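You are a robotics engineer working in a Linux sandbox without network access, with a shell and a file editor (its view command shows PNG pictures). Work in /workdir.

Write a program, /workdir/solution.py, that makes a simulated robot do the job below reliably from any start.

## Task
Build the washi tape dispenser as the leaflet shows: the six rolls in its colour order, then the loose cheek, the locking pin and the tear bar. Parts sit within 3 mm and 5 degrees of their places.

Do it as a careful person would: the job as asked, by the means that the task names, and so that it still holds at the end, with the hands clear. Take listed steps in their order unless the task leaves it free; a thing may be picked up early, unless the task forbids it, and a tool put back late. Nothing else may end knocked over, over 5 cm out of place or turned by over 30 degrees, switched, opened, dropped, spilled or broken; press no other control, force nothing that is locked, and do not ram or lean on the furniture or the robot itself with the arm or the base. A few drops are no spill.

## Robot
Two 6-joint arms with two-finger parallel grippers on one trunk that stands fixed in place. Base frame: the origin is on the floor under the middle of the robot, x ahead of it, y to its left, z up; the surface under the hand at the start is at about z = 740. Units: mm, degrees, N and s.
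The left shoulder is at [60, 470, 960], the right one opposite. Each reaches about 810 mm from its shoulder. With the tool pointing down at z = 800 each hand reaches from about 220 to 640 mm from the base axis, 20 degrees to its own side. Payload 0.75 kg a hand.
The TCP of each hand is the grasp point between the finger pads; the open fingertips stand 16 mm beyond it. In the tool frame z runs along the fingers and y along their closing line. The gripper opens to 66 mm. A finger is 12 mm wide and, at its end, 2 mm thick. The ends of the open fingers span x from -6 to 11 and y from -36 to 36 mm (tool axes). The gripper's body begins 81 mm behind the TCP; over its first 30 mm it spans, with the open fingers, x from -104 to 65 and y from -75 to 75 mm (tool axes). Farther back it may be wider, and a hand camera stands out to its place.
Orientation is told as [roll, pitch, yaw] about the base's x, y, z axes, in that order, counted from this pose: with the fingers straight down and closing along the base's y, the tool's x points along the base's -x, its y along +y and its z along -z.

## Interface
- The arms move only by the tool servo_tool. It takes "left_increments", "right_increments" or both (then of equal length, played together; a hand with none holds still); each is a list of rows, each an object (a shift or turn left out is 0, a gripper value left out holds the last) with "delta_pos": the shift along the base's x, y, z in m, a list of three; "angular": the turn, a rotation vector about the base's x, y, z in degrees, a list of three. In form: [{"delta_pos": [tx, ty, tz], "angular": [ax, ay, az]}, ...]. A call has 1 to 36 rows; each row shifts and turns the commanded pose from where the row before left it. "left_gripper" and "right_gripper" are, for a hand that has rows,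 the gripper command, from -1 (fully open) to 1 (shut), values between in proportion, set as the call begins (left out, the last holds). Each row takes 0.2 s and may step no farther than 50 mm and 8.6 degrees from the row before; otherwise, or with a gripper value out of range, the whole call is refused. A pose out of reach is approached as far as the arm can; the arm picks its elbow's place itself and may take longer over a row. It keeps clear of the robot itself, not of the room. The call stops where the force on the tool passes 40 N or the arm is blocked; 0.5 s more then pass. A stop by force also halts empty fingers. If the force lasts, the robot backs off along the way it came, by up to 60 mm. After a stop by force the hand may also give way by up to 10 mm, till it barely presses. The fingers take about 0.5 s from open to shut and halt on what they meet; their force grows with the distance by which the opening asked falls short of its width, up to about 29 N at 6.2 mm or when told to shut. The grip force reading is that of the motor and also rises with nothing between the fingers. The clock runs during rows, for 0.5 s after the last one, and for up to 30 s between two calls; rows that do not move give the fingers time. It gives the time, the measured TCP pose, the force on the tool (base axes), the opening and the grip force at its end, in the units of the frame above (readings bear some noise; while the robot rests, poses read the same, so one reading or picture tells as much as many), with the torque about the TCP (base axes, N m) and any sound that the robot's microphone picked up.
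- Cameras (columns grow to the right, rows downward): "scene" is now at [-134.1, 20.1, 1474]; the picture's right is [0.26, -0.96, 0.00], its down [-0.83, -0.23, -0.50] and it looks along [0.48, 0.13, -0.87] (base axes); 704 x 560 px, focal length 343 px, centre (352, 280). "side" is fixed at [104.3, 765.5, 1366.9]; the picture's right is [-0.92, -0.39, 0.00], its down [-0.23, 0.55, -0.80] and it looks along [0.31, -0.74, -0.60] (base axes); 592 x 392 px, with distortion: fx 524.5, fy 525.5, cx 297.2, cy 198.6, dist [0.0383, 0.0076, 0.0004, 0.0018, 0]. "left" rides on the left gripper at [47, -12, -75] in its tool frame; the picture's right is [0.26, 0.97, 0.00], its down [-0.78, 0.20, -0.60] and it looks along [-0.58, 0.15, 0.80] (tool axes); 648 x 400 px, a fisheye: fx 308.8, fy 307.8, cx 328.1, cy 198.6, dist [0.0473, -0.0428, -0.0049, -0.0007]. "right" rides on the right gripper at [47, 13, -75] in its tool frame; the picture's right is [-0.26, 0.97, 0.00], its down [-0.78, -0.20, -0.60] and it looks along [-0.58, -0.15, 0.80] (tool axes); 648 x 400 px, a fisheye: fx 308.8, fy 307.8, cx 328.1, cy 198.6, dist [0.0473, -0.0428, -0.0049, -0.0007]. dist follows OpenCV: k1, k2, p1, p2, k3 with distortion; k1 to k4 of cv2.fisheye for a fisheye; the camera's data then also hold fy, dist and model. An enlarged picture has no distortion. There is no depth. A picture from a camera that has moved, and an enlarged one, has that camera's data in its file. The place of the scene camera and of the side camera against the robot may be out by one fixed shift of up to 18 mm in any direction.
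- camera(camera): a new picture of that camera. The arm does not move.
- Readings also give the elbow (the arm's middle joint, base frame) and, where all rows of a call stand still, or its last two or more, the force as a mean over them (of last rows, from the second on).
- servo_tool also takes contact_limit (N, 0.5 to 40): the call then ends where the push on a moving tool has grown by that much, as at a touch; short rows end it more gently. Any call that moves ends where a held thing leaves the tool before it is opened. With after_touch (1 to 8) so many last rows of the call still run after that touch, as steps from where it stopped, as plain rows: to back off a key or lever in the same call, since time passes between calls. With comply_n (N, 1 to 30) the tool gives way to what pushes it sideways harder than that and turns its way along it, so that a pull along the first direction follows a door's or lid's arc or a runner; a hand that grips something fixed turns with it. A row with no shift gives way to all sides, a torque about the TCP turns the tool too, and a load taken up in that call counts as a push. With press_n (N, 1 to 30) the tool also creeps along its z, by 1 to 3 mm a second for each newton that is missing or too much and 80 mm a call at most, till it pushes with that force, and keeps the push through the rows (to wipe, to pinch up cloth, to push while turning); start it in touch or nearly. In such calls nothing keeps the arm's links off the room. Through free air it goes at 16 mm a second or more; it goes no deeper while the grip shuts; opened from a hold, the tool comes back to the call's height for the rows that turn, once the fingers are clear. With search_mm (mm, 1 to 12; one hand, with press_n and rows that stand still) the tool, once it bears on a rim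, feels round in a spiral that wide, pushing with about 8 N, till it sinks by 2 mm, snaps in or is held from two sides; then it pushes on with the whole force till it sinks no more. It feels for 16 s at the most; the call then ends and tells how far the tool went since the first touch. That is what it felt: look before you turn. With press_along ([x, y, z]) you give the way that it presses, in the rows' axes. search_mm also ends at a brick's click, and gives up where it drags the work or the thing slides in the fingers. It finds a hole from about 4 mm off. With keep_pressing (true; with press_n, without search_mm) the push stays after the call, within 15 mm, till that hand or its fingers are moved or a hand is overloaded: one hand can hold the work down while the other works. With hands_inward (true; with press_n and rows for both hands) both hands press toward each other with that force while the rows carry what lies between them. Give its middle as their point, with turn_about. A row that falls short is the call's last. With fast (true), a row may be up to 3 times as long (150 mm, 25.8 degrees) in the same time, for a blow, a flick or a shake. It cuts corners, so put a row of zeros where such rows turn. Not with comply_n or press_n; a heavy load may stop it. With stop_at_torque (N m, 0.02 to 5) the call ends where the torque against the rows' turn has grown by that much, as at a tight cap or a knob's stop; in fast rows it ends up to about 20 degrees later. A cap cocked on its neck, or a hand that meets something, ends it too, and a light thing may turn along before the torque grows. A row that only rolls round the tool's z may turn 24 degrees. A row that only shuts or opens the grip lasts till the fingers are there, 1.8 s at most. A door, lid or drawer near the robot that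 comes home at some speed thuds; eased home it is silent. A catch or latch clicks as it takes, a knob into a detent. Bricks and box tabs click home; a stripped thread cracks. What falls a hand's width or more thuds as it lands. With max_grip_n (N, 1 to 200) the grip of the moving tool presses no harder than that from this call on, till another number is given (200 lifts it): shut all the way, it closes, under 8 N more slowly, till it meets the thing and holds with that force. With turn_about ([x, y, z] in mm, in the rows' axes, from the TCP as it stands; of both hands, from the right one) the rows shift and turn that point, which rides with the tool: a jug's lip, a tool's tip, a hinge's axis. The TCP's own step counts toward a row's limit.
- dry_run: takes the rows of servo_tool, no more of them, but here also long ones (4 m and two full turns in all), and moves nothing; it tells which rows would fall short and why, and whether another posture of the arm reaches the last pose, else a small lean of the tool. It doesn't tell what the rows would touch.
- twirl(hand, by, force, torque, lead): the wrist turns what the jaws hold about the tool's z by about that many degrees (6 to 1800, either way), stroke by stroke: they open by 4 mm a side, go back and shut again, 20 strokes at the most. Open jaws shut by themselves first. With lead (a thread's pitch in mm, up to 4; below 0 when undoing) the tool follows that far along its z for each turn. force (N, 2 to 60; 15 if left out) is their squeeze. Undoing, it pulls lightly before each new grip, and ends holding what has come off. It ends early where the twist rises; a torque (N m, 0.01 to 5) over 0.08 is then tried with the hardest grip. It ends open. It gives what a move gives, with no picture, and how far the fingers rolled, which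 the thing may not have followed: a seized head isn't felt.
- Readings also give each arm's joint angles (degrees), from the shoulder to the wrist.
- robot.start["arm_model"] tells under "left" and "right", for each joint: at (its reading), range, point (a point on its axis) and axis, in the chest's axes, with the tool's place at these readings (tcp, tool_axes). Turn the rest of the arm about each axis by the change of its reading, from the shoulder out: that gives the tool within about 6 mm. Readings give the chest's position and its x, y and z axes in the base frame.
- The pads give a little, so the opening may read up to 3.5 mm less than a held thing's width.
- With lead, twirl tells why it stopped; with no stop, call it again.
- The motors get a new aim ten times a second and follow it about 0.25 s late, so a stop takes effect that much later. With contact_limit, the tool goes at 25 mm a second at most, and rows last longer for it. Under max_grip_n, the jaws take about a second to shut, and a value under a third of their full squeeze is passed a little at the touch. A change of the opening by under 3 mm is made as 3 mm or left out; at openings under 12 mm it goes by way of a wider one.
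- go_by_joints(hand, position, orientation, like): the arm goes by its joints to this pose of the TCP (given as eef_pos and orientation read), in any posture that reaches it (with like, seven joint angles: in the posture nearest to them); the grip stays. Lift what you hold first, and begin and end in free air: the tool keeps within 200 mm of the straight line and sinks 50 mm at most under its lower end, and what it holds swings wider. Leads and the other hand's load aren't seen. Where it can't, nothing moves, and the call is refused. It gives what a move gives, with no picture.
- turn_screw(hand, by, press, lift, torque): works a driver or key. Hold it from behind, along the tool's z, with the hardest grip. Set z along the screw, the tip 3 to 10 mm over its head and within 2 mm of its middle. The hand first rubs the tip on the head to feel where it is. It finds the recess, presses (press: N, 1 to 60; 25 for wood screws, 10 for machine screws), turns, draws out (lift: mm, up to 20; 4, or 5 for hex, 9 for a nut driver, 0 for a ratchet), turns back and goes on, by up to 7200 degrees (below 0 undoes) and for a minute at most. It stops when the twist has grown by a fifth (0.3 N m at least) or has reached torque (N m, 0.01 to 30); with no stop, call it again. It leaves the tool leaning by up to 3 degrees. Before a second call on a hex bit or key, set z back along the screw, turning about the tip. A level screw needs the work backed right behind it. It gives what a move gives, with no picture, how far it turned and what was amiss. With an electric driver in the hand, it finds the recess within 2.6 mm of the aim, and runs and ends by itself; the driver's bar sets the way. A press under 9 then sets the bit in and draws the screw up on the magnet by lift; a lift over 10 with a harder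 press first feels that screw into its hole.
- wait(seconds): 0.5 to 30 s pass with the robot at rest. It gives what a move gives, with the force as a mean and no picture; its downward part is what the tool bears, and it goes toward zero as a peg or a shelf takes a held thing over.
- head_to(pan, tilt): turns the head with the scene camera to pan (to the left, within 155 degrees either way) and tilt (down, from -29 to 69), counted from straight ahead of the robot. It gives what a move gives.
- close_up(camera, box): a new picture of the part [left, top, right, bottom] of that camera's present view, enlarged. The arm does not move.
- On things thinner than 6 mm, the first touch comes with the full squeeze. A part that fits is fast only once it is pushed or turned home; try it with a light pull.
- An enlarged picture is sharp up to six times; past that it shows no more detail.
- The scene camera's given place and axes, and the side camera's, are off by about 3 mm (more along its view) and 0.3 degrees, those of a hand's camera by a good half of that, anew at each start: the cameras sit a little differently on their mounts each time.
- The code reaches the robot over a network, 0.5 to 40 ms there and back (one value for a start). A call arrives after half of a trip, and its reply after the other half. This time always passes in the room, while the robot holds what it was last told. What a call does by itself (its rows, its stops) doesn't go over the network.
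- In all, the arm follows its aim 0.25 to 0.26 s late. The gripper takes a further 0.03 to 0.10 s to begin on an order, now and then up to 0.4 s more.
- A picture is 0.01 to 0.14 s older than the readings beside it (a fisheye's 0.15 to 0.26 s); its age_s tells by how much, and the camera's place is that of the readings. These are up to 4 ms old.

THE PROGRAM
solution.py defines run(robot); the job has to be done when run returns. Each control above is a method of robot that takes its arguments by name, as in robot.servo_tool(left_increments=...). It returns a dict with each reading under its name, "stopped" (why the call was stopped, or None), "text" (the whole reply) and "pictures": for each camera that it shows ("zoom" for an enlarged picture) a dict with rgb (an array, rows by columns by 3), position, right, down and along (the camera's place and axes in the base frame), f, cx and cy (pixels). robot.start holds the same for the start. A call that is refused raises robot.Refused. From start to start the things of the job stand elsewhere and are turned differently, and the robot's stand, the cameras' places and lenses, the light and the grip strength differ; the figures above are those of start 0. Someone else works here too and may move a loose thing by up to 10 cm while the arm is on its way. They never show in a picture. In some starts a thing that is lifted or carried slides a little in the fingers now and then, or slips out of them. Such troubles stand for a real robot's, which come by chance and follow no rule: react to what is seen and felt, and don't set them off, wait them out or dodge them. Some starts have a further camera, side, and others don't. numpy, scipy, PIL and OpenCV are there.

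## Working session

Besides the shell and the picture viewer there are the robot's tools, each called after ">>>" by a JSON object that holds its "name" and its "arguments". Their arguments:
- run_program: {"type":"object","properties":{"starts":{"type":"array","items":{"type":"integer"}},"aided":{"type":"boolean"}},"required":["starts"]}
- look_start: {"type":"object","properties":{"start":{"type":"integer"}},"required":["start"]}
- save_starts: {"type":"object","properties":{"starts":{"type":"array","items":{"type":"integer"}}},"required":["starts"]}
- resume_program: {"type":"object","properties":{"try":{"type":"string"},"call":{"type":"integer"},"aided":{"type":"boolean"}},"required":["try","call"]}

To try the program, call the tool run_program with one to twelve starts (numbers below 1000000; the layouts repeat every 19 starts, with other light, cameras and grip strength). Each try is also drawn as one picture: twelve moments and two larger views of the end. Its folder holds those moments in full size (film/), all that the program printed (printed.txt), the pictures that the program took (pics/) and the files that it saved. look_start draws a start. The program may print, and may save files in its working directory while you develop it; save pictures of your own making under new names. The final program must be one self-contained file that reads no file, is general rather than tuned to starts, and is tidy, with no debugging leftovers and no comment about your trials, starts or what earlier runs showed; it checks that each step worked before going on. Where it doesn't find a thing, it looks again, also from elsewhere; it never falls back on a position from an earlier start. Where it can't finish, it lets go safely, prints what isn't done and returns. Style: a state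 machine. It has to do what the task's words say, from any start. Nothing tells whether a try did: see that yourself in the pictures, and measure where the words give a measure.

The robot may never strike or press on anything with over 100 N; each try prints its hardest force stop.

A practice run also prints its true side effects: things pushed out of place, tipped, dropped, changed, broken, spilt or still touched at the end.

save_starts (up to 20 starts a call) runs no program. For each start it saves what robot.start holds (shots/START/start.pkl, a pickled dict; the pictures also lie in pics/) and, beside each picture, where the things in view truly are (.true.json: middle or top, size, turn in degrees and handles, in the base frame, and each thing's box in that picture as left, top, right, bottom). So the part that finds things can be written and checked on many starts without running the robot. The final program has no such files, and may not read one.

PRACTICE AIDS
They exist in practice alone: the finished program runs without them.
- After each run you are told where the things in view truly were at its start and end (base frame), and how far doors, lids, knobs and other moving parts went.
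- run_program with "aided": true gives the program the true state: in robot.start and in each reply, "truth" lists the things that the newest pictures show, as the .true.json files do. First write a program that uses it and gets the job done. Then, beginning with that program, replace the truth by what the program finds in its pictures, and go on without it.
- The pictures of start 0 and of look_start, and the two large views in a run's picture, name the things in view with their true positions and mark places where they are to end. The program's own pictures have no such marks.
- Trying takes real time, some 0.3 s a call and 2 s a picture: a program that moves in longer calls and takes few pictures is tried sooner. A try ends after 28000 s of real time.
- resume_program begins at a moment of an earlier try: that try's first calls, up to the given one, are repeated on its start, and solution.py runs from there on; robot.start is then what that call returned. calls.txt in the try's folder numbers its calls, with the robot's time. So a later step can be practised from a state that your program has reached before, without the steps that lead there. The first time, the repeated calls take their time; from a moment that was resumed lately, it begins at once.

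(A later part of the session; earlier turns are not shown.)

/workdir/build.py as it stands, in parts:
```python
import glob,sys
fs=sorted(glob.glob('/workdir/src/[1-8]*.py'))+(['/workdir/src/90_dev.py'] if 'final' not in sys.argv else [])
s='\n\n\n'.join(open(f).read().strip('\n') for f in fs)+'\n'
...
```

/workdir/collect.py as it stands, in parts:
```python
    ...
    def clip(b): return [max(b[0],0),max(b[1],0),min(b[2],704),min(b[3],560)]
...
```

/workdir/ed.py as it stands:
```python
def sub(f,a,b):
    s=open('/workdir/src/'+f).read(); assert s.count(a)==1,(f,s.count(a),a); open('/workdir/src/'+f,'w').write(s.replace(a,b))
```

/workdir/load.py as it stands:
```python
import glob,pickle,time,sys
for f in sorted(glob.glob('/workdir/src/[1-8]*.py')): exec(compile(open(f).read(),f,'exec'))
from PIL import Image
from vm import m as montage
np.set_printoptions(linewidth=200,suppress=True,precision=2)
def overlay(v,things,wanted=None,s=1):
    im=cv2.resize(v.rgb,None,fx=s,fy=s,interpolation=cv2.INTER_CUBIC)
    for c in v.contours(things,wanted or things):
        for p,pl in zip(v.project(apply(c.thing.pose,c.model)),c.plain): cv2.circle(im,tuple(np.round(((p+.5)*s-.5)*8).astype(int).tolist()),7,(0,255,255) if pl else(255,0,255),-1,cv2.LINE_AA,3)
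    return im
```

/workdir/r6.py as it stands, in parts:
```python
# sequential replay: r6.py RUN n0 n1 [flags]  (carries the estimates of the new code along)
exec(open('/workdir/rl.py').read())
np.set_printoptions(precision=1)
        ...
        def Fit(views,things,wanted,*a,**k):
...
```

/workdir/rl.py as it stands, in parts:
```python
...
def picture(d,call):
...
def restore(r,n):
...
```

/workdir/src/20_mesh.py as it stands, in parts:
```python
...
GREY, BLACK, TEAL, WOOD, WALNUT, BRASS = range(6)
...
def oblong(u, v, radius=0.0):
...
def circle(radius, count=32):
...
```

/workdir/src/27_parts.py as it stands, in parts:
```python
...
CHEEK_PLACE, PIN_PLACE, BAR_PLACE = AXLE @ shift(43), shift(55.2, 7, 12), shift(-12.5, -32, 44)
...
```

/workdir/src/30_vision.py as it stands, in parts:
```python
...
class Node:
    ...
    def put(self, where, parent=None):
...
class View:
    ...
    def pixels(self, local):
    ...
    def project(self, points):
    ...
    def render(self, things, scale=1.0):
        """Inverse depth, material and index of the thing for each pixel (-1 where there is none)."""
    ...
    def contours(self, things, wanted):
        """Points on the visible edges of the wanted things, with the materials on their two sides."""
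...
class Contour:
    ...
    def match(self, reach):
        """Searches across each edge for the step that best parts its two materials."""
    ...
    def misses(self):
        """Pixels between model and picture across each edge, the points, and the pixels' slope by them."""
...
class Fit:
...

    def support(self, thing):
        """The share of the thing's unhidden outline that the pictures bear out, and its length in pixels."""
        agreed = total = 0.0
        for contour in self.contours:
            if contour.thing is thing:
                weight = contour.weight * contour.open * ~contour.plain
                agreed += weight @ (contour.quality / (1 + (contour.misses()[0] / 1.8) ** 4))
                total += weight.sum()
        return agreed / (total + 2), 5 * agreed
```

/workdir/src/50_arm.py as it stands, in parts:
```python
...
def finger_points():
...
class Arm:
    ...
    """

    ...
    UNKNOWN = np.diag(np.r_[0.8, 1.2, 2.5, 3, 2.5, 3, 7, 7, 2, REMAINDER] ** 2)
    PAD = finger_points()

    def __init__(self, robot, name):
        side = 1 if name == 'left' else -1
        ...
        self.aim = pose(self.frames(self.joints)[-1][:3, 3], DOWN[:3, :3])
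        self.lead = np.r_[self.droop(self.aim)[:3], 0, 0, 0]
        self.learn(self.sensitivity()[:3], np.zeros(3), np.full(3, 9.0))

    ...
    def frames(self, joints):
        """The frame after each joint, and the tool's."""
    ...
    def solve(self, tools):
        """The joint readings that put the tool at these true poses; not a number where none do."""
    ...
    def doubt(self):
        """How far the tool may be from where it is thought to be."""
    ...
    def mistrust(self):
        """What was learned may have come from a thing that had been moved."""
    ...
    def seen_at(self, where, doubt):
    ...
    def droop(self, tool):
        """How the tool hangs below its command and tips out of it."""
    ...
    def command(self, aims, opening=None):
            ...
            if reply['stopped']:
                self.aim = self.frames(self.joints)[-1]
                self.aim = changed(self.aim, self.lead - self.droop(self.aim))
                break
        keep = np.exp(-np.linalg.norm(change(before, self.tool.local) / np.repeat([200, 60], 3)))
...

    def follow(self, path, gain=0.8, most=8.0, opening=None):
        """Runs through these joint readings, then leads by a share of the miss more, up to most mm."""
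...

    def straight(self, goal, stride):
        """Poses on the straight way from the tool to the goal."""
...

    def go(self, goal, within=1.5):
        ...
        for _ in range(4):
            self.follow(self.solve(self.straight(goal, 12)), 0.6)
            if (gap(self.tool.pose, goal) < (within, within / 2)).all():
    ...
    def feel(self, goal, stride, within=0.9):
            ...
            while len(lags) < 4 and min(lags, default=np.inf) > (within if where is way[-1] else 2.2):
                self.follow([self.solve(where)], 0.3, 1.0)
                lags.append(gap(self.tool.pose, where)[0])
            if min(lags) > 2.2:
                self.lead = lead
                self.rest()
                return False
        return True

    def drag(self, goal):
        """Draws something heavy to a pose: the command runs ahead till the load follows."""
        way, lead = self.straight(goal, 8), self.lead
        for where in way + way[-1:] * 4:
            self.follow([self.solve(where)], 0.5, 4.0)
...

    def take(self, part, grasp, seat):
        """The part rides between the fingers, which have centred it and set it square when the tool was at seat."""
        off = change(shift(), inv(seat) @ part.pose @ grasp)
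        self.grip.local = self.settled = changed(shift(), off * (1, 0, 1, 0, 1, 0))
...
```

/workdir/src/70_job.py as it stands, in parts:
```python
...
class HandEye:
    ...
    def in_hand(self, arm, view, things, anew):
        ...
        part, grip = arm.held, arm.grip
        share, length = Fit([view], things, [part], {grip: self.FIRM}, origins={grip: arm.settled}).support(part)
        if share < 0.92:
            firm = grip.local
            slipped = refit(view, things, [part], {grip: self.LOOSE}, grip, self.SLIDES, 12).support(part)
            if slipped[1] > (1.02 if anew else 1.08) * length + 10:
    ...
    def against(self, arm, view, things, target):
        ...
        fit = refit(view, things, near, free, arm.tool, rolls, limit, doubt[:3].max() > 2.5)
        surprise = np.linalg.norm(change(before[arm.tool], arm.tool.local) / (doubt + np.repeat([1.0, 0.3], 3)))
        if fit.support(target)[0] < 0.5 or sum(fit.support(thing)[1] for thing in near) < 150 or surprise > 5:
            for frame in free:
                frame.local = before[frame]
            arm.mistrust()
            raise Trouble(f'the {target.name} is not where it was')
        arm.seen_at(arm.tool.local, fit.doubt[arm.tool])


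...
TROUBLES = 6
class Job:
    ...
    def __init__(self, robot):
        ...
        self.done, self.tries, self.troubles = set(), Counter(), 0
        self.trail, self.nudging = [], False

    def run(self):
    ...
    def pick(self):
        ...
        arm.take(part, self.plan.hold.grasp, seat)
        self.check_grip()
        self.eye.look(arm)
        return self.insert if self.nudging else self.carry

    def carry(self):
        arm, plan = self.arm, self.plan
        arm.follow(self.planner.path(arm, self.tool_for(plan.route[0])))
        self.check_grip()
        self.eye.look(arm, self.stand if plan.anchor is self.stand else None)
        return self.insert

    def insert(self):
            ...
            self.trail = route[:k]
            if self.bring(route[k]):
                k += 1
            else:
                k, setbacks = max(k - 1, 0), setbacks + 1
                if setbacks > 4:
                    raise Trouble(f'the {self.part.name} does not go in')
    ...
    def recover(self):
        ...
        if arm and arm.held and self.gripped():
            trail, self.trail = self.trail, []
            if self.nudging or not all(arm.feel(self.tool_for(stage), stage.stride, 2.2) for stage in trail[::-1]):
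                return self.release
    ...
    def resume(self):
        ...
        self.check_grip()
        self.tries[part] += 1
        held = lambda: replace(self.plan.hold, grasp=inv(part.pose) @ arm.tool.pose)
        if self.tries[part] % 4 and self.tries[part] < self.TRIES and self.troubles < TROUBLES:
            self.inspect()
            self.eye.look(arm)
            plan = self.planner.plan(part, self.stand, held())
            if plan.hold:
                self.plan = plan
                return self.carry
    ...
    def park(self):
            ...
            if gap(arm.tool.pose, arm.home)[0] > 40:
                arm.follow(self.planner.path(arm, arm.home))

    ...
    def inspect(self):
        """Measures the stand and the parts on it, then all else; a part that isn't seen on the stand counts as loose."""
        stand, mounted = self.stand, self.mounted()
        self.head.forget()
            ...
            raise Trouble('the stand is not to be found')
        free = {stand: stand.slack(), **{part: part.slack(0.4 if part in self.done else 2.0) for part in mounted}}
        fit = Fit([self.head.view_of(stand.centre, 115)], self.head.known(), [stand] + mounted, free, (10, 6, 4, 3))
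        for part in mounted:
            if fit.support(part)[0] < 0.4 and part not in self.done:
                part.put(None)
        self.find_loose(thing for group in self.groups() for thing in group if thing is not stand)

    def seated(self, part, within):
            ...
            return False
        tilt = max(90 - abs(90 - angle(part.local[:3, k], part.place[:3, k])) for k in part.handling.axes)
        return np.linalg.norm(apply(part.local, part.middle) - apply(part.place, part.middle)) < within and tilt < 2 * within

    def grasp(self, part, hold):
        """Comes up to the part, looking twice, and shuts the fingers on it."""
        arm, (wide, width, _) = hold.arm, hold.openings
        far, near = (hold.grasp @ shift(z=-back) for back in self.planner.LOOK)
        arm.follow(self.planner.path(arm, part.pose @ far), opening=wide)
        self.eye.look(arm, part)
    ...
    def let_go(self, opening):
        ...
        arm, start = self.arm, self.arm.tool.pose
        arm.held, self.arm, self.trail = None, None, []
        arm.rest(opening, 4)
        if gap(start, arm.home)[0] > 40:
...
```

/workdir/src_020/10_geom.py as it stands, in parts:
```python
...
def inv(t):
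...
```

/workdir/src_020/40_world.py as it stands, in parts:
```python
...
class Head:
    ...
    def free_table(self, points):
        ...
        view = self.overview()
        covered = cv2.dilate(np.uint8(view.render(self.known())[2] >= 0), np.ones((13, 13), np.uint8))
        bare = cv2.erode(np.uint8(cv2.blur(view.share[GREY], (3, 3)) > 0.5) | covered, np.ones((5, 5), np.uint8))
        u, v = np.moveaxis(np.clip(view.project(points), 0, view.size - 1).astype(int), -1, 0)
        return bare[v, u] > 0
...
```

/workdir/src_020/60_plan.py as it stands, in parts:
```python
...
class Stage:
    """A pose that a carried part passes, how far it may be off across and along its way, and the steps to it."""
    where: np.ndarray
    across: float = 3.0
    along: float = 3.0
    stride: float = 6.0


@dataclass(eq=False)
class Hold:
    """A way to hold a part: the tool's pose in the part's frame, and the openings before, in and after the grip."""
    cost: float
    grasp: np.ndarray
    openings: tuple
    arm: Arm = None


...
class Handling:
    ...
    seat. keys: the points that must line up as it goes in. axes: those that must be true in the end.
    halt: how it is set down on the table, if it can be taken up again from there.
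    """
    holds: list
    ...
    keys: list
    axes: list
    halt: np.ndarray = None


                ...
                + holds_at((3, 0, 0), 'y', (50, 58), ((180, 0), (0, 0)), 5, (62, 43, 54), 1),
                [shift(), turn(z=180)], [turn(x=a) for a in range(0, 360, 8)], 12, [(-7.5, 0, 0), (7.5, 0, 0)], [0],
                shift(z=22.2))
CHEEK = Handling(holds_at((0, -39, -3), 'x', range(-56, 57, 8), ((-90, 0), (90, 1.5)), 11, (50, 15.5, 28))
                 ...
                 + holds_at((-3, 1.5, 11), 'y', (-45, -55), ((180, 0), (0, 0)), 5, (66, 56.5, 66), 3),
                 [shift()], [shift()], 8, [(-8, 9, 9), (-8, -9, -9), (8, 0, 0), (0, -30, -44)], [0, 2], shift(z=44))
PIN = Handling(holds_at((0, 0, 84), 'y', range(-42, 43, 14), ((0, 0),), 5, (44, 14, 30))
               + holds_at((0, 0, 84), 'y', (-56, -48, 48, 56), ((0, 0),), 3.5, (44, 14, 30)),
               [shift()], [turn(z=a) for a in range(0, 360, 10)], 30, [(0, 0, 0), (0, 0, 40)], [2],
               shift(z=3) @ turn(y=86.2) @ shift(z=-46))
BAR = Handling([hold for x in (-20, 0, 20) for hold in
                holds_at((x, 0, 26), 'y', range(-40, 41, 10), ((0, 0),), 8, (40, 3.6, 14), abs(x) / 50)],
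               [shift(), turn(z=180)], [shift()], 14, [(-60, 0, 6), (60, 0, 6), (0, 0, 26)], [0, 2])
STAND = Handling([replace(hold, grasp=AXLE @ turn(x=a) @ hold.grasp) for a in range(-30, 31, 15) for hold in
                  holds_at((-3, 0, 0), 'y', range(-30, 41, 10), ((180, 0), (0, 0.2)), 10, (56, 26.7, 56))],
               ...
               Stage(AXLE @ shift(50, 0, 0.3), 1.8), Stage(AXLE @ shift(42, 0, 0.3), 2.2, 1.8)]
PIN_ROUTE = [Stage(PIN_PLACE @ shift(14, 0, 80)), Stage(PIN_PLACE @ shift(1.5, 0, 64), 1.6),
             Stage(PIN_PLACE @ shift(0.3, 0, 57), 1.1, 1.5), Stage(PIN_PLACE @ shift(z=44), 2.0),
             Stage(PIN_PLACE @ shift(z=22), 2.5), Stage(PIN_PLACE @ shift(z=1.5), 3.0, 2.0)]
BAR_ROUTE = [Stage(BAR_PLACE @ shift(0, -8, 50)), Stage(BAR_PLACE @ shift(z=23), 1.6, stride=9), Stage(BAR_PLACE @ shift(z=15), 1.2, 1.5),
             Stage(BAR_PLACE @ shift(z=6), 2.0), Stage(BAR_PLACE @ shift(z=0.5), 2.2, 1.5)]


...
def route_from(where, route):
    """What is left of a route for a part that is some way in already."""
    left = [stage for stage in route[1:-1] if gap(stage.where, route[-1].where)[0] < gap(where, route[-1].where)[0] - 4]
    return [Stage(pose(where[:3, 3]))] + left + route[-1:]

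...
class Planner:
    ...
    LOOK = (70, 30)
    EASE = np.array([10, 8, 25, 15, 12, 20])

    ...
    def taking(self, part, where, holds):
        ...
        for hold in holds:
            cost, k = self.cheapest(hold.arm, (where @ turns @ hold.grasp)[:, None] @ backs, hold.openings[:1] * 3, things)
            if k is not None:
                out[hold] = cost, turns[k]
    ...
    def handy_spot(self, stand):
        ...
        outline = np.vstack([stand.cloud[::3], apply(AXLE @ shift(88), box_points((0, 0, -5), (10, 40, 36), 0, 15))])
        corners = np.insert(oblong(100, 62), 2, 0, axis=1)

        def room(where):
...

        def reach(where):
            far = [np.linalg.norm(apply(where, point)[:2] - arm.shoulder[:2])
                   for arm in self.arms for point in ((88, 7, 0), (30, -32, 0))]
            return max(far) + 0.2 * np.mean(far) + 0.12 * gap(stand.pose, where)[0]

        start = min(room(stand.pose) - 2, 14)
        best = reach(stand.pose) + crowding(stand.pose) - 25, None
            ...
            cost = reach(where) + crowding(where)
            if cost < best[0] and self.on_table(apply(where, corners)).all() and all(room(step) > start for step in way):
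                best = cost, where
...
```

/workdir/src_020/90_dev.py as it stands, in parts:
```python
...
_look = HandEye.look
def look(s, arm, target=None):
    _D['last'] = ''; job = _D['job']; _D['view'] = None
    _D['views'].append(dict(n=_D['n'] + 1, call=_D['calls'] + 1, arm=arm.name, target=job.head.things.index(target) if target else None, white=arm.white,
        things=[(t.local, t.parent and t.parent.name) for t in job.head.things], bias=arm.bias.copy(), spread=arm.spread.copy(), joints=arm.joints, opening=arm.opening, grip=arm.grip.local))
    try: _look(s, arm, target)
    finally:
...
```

View /workdir/pics/b.png

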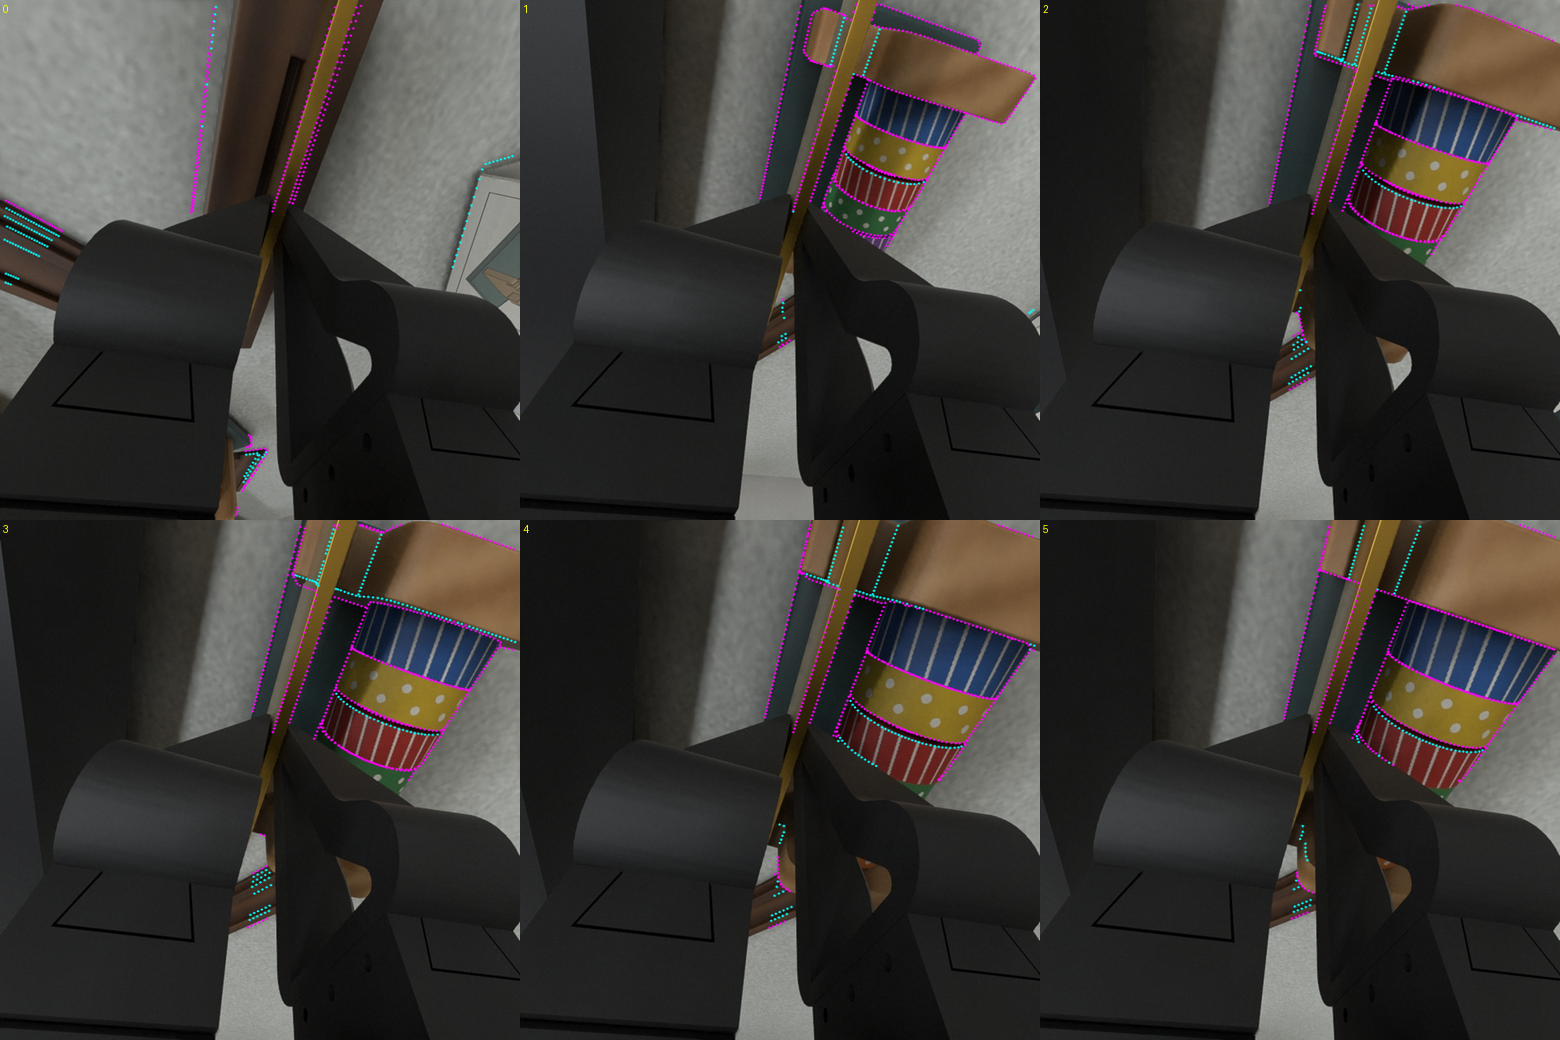

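View /workdir/pics/a.png

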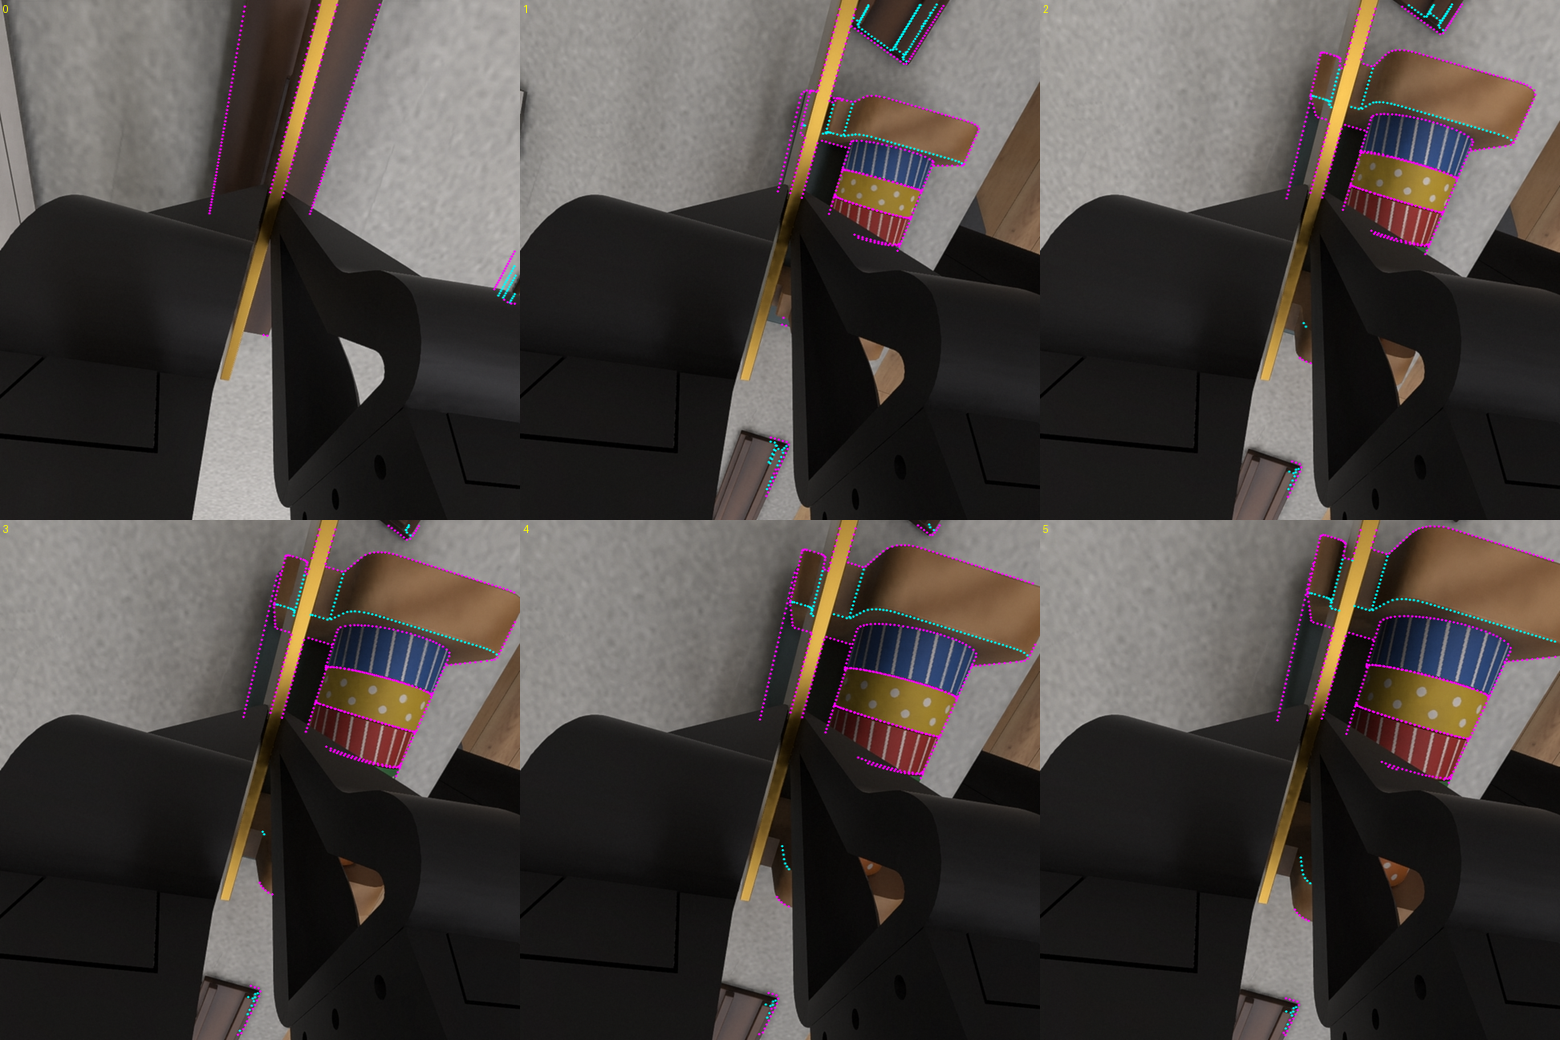

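```bash
cd /workdir && cat > e1.py <<'EOF'
from ed import sub
# --- vision
sub('30_vision.py','''    def support(self, thing):
        """The share of the thing's unhidden outline that the pictures bear out, and its length in pixels."""
        agreed = total = 0.0
        for contour in self.contours:
            if contour.thing is thing:
                weight = contour.weight * contour.open * ~contour.plain
                agreed += weight @ (contour.quality / (1 + (contour.misses()[0] / 1.8) ** 4))
                total += weight.sum()
        return agreed / (total + 2), 5 * agreed
''','''    def outline(self, thing, within=1.8):
        """Pixels of the thing's unhidden outline: those that the pictures bear out, and all of them."""
        agreed = total = 0.0
        for contour in self.contours:
            if contour.thing is thing:
                weight = 5 * contour.weight * contour.open * ~contour.plain
                agreed += weight @ (contour.quality / (1 + (contour.misses()[0] / within) ** 4))
                total += weight.sum()
        return agreed, total

    def support(self, thing, within=1.8):
        """The share of the thing's outline that the pictures bear out, and its length in pixels."""
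        agreed, total = self.outline(thing, within)
        return agreed / (total + 10), agreed
''')
# --- world
sub('40_world.py','''        covered = cv2.dilate(np.uint8(view.render(self.known())[2] >= 0), np.ones((13, 13), np.uint8))
        bare = cv2.erode(np.uint8(cv2.blur(view.share[GREY], (3, 3)) > 0.5) | covered, np.ones((5, 5), np.uint8))
''','''        deck = [thing for thing in self.known() if thing.name == 'deck']
        standing, hidden = (cv2.dilate(np.uint8(view.render(things)[2] >= 0), np.ones((13, 13), np.uint8)) > 0
                            for things in ([thing for thing in self.known() if thing not in deck], deck))
        bare = ((cv2.blur(view.share[GREY], (3, 3)) > 0.5) | standing) & ~hidden
        bare = cv2.erode(np.uint8(bare), np.ones((5, 5), np.uint8))
''')
# --- arm
sub('50_arm.py','''                self.aim = self.frames(self.joints)[-1]
                self.aim = changed(self.aim, self.lead - self.droop(self.aim))
''','''                self.aim = self.frames(self.joints)[-1]
''')
sub('50_arm.py','''        self.lead = np.r_[self.droop(self.aim)[:3], 0, 0, 0]
''','''        self.lead = self.free_lead = np.r_[self.droop(self.aim)[:3], 0, 0, 0]
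''')
sub('50_arm.py','''    def straight(self, goal, stride):''','''    def travel(self, path, gain=0.8, opening=None):
        """Follows a path through free air, and keeps the lead that the arm needs there."""
        self.follow(path, gain, opening=opening)
        self.free_lead = self.lead

    def straight(self, goal, stride):''')
sub('50_arm.py','''            self.follow(self.solve(self.straight(goal, 12)), 0.6)''','''            self.travel(self.solve(self.straight(goal, 12)), 0.6)''')
sub('50_arm.py','''                self.follow([self.solve(where)], 0.3, 1.0)
''','''                self.follow([self.solve(where)], 0.3, 1.0)
                extra = self.lead - self.free_lead
                self.lead = self.free_lead + extra * min(1, self.PUSH / (np.linalg.norm(extra[:3]) + 1e-6))
''')
sub('50_arm.py','''    PAD = finger_points()
''','''    PAD = finger_points()
    PUSH = 8.0
''')
sub('50_arm.py','''        way, lead = self.straight(goal, 8), self.lead
''','''        way = self.straight(goal, 8)
''')
sub('50_arm.py','''                break
        self.lead = lead

    def take''','''                break

    def take''')
# --- plan
sub('60_plan.py','''    """A pose that a carried part passes, how far it may be off across and along its way, and the steps to it."""
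''','''    """A pose that a carried part passes, how far it may be off across and along its way, and the steps to it.

    always: even a part that is nearly home goes by way of it.
    """
''')
sub('60_plan.py','''    stride: float = 6.0
''','''    stride: float = 6.0
    always: bool = False
''')
sub('60_plan.py','''    halt: how it is set down on the table, if it can be taken up again from there.
''','''    play: how far it can lie off in its seat on the stand. halt: how it is set down on the table,
    if it can be taken up again from there.
''')
sub('60_plan.py','''    axes: list
''','''    axes: list
    play: list = None
''')
sub('60_plan.py','''[(-7.5, 0, 0), (7.5, 0, 0)], [0],
                shift(z=22.2))''','''[(-7.5, 0, 0), (7.5, 0, 0)], [0],
                [2, 0.1, 0.1, 0, 0.7, 0.7], shift(z=22.2))''')
sub('60_plan.py','''(0, -30, -44)], [0, 2], shift(z=44))''','''(0, -30, -44)], [0, 2],
                 [2, 0.2, 0.1, 0.2, 0.3, 0.7], shift(z=44))''')
sub('60_plan.py','''PIN = Handling(holds_at((0, 0, 84), 'y', range(-42, 43, 14), ((0, 0),), 5, (44, 14, 30))
               + holds_at((0, 0, 84), 'y', (-56, -48, 48, 56), ((0, 0),), 3.5, (44, 14, 30)),
               [shift()], [turn(z=a) for a in range(0, 360, 10)], 30, [(0, 0, 0), (0, 0, 40)], [2],
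               shift(z=3) @ turn(y=86.2) @ shift(z=-46))
BAR = Handling([hold for x in (-20, 0, 20) for hold in
                holds_at((x, 0, 26), 'y', range(-40, 41, 10), ((0, 0),), 8, (40, 3.6, 14), abs(x) / 50)],
               [shift(), turn(z=180)], [shift()], 14, [(-60, 0, 6), (60, 0, 6), (0, 0, 26)], [0, 2])
''','''# Holds in which the hand's camera doesn't see the pin's tip or an end of the bar cost more.
PIN = Handling([hold for leans, depth, cost in (((-14, 0, 10), 5, 0), ((-28, 42), 5, 0.6), ((28,), 5, 2), ((-42,), 5, 4),
                                                ((48, 56), 3.5, 0.6), ((-48, -56), 3.5, 5))
                for hold in holds_at((0, 0, 84), 'y', leans, ((0, 0),), depth, (44, 14, 30), cost)],
               [shift()], [turn(z=a) for a in range(0, 360, 10)], 30, [(0, 0, 0), (0, 0, 40)], [],
               [1, 1, 0.1, 1, 1, 0], shift(z=3) @ turn(y=86.2) @ shift(z=-46))
BAR = Handling([hold for x, cost in ((-24, 0), (0, 2.5), (20, 3)) for hold in
                holds_at((x, 0, 26), 'y', range(-40, 41, 10), ((0, 0),), 8, (40, 3.6, 14), cost)],
               [shift(), turn(z=180)], [shift()], 14, [(-60, 0, 6), (60, 0, 6), (0, 0, 26)], [0],
               [2, 0.3, 0.1, 0.5, 0.1, 0.2])
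''')
sub('60_plan.py','''PIN_ROUTE = [Stage(PIN_PLACE @ shift(14, 0, 80)),''','''PIN_ROUTE = [Stage(PIN_PLACE @ shift(26, 0, 80)),''')
sub('60_plan.py','''Stage(PIN_PLACE @ shift(z=22), 2.5), Stage(PIN_PLACE @ shift(z=1.5), 3.0, 2.0)]
BAR_ROUTE = [Stage(BAR_PLACE @ shift(0, -8, 50)), Stage(BAR_PLACE @ shift(z=23), 1.6, stride=9), Stage(BAR_PLACE @ shift(z=15), 1.2, 1.5),
             Stage(BAR_PLACE @ shift(z=6), 2.0), Stage(BAR_PLACE @ shift(z=0.5), 2.2, 1.5)]
''','''Stage(PIN_PLACE @ shift(z=22), 2.8, 4.0), Stage(PIN_PLACE @ shift(z=2), 3.5, 6.0)]
BAR_ROUTE = [Stage(BAR_PLACE @ shift(0, -8, 50)), Stage(BAR_PLACE @ shift(z=24), 1.6, stride=9),
             Stage(BAR_PLACE @ shift(z=16), 1.2, 1.5), Stage(BAR_PLACE @ shift(z=8), 1.5, 2.0, always=True),
             Stage(BAR_PLACE @ shift(z=1), 2.2, 5.0)]
''')
sub('60_plan.py','''    left = [stage for stage in route[1:-1] if gap(stage.where, route[-1].where)[0] < gap(where, route[-1].where)[0] - 4]
''','''    to_go = lambda start: gap(start, route[-1].where)[0]
    left = [stage for stage in route[1:-1] if stage.always or to_go(stage.where) < to_go(where) - 4]
''')
sub('60_plan.py','''    """A pose that''','''    """A pose that''')
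sub('60_plan.py','''    EASE = np.array([10, 8, 25, 15, 12, 20])''','''    EASE = np.array([10, 8, 33, 15, 12, 20])''')
sub('60_plan.py','''            cost, k = self.cheapest(hold.arm, (where @ turns @ hold.grasp)[:, None] @ backs, hold.openings[:1] * 3, things)
''','''            cost, k = self.cheapest(hold.arm, (where @ turns @ hold.grasp)[:, None] @ backs, [hold.opening_for(part)] * 3, things)
''')
sub('60_plan.py','''    """A way to hold a part: the tool's pose in the part's frame, and the openings before, in and after the grip."""
    cost: float
    grasp: np.ndarray
    openings: tuple
    arm: Arm = None
''','''    """A way to hold a part: the tool's pose in the part's frame, and the openings on the table, in the grip and at the stand."""
    cost: float
    grasp: np.ndarray
    openings: tuple
    arm: Arm = None

    def opening_for(self, part):
        return self.openings[0 if part.parent is None else 2]
''')
sub('60_plan.py','''        corners = np.insert(oblong(100, 62), 2, 0, axis=1)
''','''        rim = box_points((0, 0, 0), (102, 64, 0), 0, 15)
''')
sub('60_plan.py','''        def reach(where):
            far = [np.linalg.norm(apply(where, point)[:2] - arm.shoulder[:2])
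                   for arm in self.arms for point in ((88, 7, 0), (30, -32, 0))]
            return max(far) + 0.2 * np.mean(far) + 0.12 * gap(stand.pose, where)[0]

''','''        def spans(where):
            return [np.linalg.norm(apply(where, point)[:2] - arm.shoulder[:2])
                    for arm in self.arms for point in ((88, 7, 0), (30, -32, 0))]

        def reach(where):
            return max(spans(where)) + 0.2 * np.mean(spans(where)) + 0.12 * gap(stand.pose, where)[0]

        if max(spans(stand.pose)) < 615:
            return None
''')
sub('60_plan.py','self.on_table(apply(where, corners)).all()','self.on_table(apply(where, rim)).all()')
# --- job
sub('70_job.py','''origins={grip: arm.settled}).support(part)''','''origins={grip: arm.settled}).support(part, 3.0)''')
sub('70_job.py','''self.SLIDES, 12).support(part)''','''self.SLIDES, 12).support(part, 3.0)''')
sub('70_job.py','''        surprise = np.linalg.norm(change(before[arm.tool], arm.tool.local) / (doubt + np.repeat([1.0, 0.3], 3)))
        if fit.support(target)[0] < 0.5 or sum(fit.support(thing)[1] for thing in near) < 150 or surprise > 5:
            for frame in free:
                frame.local = before[frame]
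            arm.mistrust()
            raise Trouble(f'the {target.name} is not where it was')
        arm.seen_at(arm.tool.local, fit.doubt[arm.tool])
''','''        step, (agreed, total) = change(before[arm.tool], arm.tool.local), fit.outline(target)
        surprise = lambda mm, degrees: np.linalg.norm(step / (doubt + np.repeat([mm, degrees], 3)))
        found = agreed > total / 2 - 40 and sum(fit.outline(thing)[0] for thing in near) > 150 and surprise(3.0, 1.2) < 5
        for frame in free:
            if not found or (frame.parent is not None and frame is not target):
                frame.local = before[frame]
        if not found or surprise(1.0, 0.3) > 4:
            arm.mistrust()
        if not found:
            raise Trouble(f'the {target.name} is not where it was')
        arm.seen_at(arm.tool.local, fit.doubt[arm.tool])
''')
sub('70_job.py','''        self.trail, self.nudging = [], False
''','''        self.trail, self.nudging, self.failures = [], False, 0
''')
sub('70_job.py','''        self.check_grip()
        self.eye.look(arm)
        return self.insert if''','''        self.failures = 0
        self.check_grip()
        self.eye.look(arm, anew=True)
        return self.insert if''')
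sub('70_job.py','''        arm.follow(self.planner.path(arm, self.tool_for(plan.route[0])))
        self.check_grip()
        self.eye.look(arm, self.stand if plan.anchor is self.stand else None)
''','''        arm.travel(self.planner.path(arm, self.tool_for(plan.route[0])))
        self.check_grip()
        self.eye.look(arm, self.stand if plan.anchor is self.stand else None, anew=True)
''')
sub('70_job.py','''            if self.bring(route[k]):
                k += 1
''','''            if self.bring(route[k]):
                if k == 1 and not self.nudging:
                    self.arm.free_lead = self.arm.lead
                k += 1
''')
sub('70_job.py','''        self.tries[part] += 1
        held = lambda: replace(self.plan.hold, grasp=inv(part.pose) @ arm.tool.pose)
        if self.tries[part] % 4 and self.tries[part] < self.TRIES and self.troubles < TROUBLES:
            self.inspect()
            self.eye.look(arm)
''','''        self.tries[part] += 1
        self.failures += 1
        held = lambda: replace(self.plan.hold, grasp=inv(part.pose) @ arm.tool.pose)
        keep = self.failures < 3 or part.handling.halt is None
        if keep and self.tries[part] < self.TRIES and self.troubles < TROUBLES:
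            self.inspect()
            self.eye.look(arm, anew=True)
''')
sub('70_job.py','''        arm.follow(self.planner.path(arm, self.tool_for(plan.route[0])))
        arm.feel(''','''        arm.travel(self.planner.path(arm, self.tool_for(plan.route[0])))
        arm.feel(''')
sub('70_job.py','arm.follow(self.planner.path(arm, arm.home))','arm.travel(self.planner.path(arm, arm.home))')
sub('70_job.py','''        free = {stand: stand.slack(), **{part: part.slack(0.4 if part in self.done else 2.0) for part in mounted}}
        fit = Fit([self.head.view_of(stand.centre, 115)], self.head.known(), [stand] + mounted, free, (10, 6, 4, 3))
        for part in mounted:
            if fit.support(part)[0] < 0.4 and part not in self.done:
                part.put(None)
''','''        views, reaches = [self.head.view_of(stand.centre, 115)], (10, 6, 4, 3)
        left_at = {part: part.local for part in mounted if part not in self.done}
        for part in mounted:
            part.local = shift(part.local[0, 3] - part.place[0, 3]) @ part.place
        free = {part: np.multiply(part.handling.play, 1 if part in left_at else 0.25) for part in mounted}
        fit = Fit(views, self.head.known(), [stand] + mounted, {stand: stand.slack(), **free}, reaches)
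        for part, (share, length) in [(part, fit.support(part, 2.4)) for part in left_at]:
            seat, part.local = part.local, left_at[part]
            astray = Fit(views, self.head.known(), [part], {part: part.slack(4)}, reaches).support(part, 2.4)
            if astray[1] > 1.12 * length + 15:
                share = astray[0]
            else:
                part.local = seat
            if share < 0.4:
                part.put(None)
''')
sub('70_job.py','''        """Measures the stand and the parts on it, then all else; a part that isn't seen on the stand counts as loose."""
''','''        """Measures the stand and the parts on it, then all else.

        A new part is taken to bear on its seat, unless a pose astray explains the picture clearly
        better. If it isn't seen on the stand at all, it counts as loose.
        """
''')
sub('70_job.py','''        tilt = max(90 - abs(90 - angle(part.local[:3, k], part.place[:3, k])) for k in part.handling.axes)
''','''        tilt = max((90 - abs(90 - angle(part.local[:3, k], part.place[:3, k])) for k in part.handling.axes), default=0)
''')
sub('70_job.py','''        arm, (wide, width, _) = hold.arm, hold.openings
''','''        arm, width = hold.arm, hold.openings[1]
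''')
sub('70_job.py','''arm.follow(self.planner.path(arm, part.pose @ far), opening=wide)''','''arm.travel(self.planner.path(arm, part.pose @ far), opening=hold.opening_for(part))''')
sub('70_job.py','''        arm.held, self.arm, self.trail = None, None, []
''','''        arm.held, arm.lead, self.arm, self.trail = None, arm.free_lead, None, []
''')
sub('70_job.py','''            trail, self.trail = self.trail, []
''','''            trail, self.trail, arm.lead = self.trail, [], arm.free_lead
''')
# --- dev
sub('90_dev.py','def look(s, arm, target=None):','def look(s, arm, target=None, anew=False):')
sub('90_dev.py','grip=arm.grip.local))','grip=arm.grip.local, settled=arm.settled, anew=anew))')
sub('90_dev.py','try: _look(s, arm, target)','''g0, t0 = arm.grip.local, arm.tool.local; _D['view'] = None
    try: _look(s, arm, target, anew)''')
EOF
python3 e1.py && python3 build.py && for a in "020_start1 92 105" "020_start10 92 104"; do echo "== $a"; python3 r6.py $a | cut -c1-190; done
```

```text
1853 lines
== 020_start1 92 105
92 t0.89/627 grip tool [0 1.6 0.4 -0.2 0.2 0.1]
93 t0.92/810 grip tool [0.8 0.6 0.5 -0.2 -0.1 -0]
take [ 1.3  0.  -1.5  0.   0.3  0. ]
94 t0.94/383 grip [-0 1.3 -0 0 -0.1 0.2] tool [0 0 0 0 0 0]
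95 t0.83/278 t0.84/279 s0.95/915 grip [-0 0.1 0 0 -0.1 -0.1] tool [-2.4 3.7 -0.8 -0.5 -0.4 -0] at [-18.4 -40.6 90.9] [1.6 -2.3 -0.7]
96 t0.83/260 t0.83/255 s0.85/676 grip [0 0.1 -0 -0 -0 -0.1] tool [0.2 0.1 -0.2 -0.2 -0.1 -0] at [-14.6 -32.1 67.8] [-0.5 0.5 0.1]
97 t0.82/246 t0.83/248 s0.86/599 grip [-0 0.4 -0 -0 0 0] tool [-0.4 0.3 -0.7 -0.1 -0 0] at [-15.8 -32.3 59.4] [-0.3 2.1 0.3]
98 t0.76/226 t0.85/258 s0.90/471 grip [0 -0.2 0 0 -0 -0] tool [0.2 -0.4 0.7 0.5 -0 0] at [-15 -37 61.1] [-8.5 3.5 0.5]
99 t0.78/229 t0.81/245 s0.77/303 grip [0 -0 -0 -0 0.1 -0] tool [0.6 -0.1 0.4 0.1 0.1 -0] at [-15.6 -33.9 51.7] [-8.6 2.4 0.1]
100 t0.81/251 t0.80/250 s0.88/494 grip [-0 0 -0 0 0.1 0.1] tool [-0.1 0.4 -0.3 -0.1 -0.1 0.1] at [-15.4 -33.8 49.9] [-8.5 0.4 0.1]
101 t0.79/248 t0.79/243 s0.87/502 grip [-0 0.1 -0 -0 0 -0] tool [0.1 -0 0.3 -0.1 -0.1 -0] at [-15.3 -33.8 48.5] [-8.6 -0.6 0.1]
102 t0.80/250 t0.81/256 s0.88/507 grip [0 0.1 0 0 -0 -0] tool [-0.1 -0.1 -0.1 -0.1 -0 -0] at [-15.2 -33.9 49.3] [-8.6 -0.9 -0]
103 t0.77/234 t0.82/250 s0.93/492 grip [0 0 0 0 -0.1 -0] tool [0.1 0.3 -0.4 0.2 0.1 0.1] at [-13.8 -38.2 59] [-9.1 -0.9 0.2]
104 t0.82/245 t0.82/240 s0.92/482 grip [-0 0.2 -0 -0 0 -0] tool [0 -0.1 -0.3 0.1 -0 -0] at [-12.3 -37.5 60.3] [-9.3 -1.9 0.1]
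105 t0.85/271 t0.82/262 s0.88/426 grip [-0 0.1 -0 0 0.2 0.3] tool [0.1 0.2 -0.2 -0 -0 0] at [-10.8 -36 56.5] [-8.5 -2.9 -0.6]
== 020_start10 92 104
92 t0.85/604 t0.98/692 grip tool [2.7 10.2 6.8 1.7 -0.9 0.1]
93 t0.99/897 t0.99/897 grip tool [-3 0.4 -2.1 0.3 -0.6 -0]
take [-0.3  0.   0.4  0.  -0.1  0. ]
94 t0.95/370 grip [-0 -1 0.2 0 -0.4 0] tool [0 0 0 0 0 0]
95 t0.76/262 t0.93/335 s0.13/64 s0.61/389 grip [-1 0.7 3.2 -0 -5.4 0.9] tool [-17 -5.5 12.3 -1.9 -6.2 0.3] at [-18.8 -39.6 107.1] [-12.5 1.4 0.5]
96 t0.95/208 s0.92/632 grip [-0 0.1 0 0 -0.1 -0.1] tool [3 -1.2 -8.8 -0.3 3 -0.3] at [-14.9 -32.9 71.2] [-10.4 1.3 0.3]
97 t0.95/231 s0.92/554 grip [-0 -0.2 0 -0 -0 0] tool [0.1 0.3 -0.3 -0 0.2 -0] at [-16.5 -36.6 71.5] [-8 1.7 0.2]
98 t0.88/184 t0.89/186 s0.92/589 grip [0 0 -0 -0 0 0] tool [0.2 -1 0.4 -0.2 -0.1 0] at [-14.4 -35.1 68.8] [-7.2 1.3 0.2]
99 t0.90/179 t0.89/173 s0.91/605 grip [0 0.1 -0 -0 0 0] tool [-0.1 0.8 -0.8 0.1 0 -0] at [-13 -35.2 60] [-7 0.9 0.1]
100 t0.86/175 t0.83/170 s0.90/603 grip [-0 0.1 0 0 -0 -0] tool [0 0.1 0.5 -0 -0.1 -0] at [-14.1 -34.2 53.8] [-6.9 0.8 0.1]
101 t0.82/177 t0.82/180 s0.88/588 grip [0 -0.1 -0 -0 0.2 0.3] tool [-0.1 0.4 0.1 -0.2 -0 -0] at [-13.2 -33.8 46] [-7 0.6 -0.6]
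102 t0.82/167 t0.84/192 s0.88/584 grip [0 0.1 -0 -0 0.1 0.2] tool [0.1 -0 -0.1 -0 -0 -0] at [-14.6 -33.6 45.4] [-7 0.4 -0.3]
103 t0.82/172 t0.82/183 s0.89/580 grip [-0 -0.1 0 -0 0 0.1] tool [-0.2 -0.2 -0 0 0 0] at [-15.3 -33.5 45.2] [-7.2 0.5 -0.1]
104 t0.84/175 t0.84/197 s0.88/577 grip [-0 -0.2 0 0 -0.1 -0.2] tool [0 0.1 -0.1 -0 0 -0] at [-14.2 -33.2 46.1] [-6.8 0.3 0.1]
```

```bash
cd /workdir && cat > r8.py <<'EOF'
# r8.py x0 y0 size RUN:n ... : replay single look, enlarged raw and overlay with quality
exec(open('/workdir/rl.py').read())
x,y,s=map(int,sys.argv[1:4]);ims=[]
for a in sys.argv[4:]:
    r,n=a.split(':');job,arm,target=restore(r,int(n));g,t0=arm.grip.local,arm.tool.local
    try: job.eye.look(arm,target,True)
    except Trouble as e: print(e)
    view=arm.picture();things=job.head.known()+arm.fingers
    k=600/s;im=np.uint8(np.clip(cv2.resize(view.rgb[y:y+s,x:x+s],(600,600),interpolation=cv2.INTER_CUBIC)*1.2,0,255));ims.append(im.copy())
    for c in view.contours(things,[t for t in job.head.known() if t.name!='deck']):
        c.match(3)
        for p,q,pl,o in zip(view.project(apply(c.thing.pose,c.model)),c.quality,c.plain,c.open):
            cv2.circle(im,tuple(np.round(((p+.5-(x,y))*k-.5)*8).astype(int).tolist()),12,(0,255,255) if pl else (0,0,255) if not o else (int(255*(1-q)),int(255*q),0),-1,cv2.LINE_AA,3)
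    ims.append(im);print(a,change(g,arm.grip.local),change(t0,arm.tool.local))
montage(ims,'pics/a.png',2,600)
EOF
python3 r8.py 300 0 330 020_start10:95
```

```text
020_start10:95 [-0.03  0.4   0.1   0.   -0.31  0.01] [-8.65 -3.08  5.47 -1.78 -2.78 -0.44]
```

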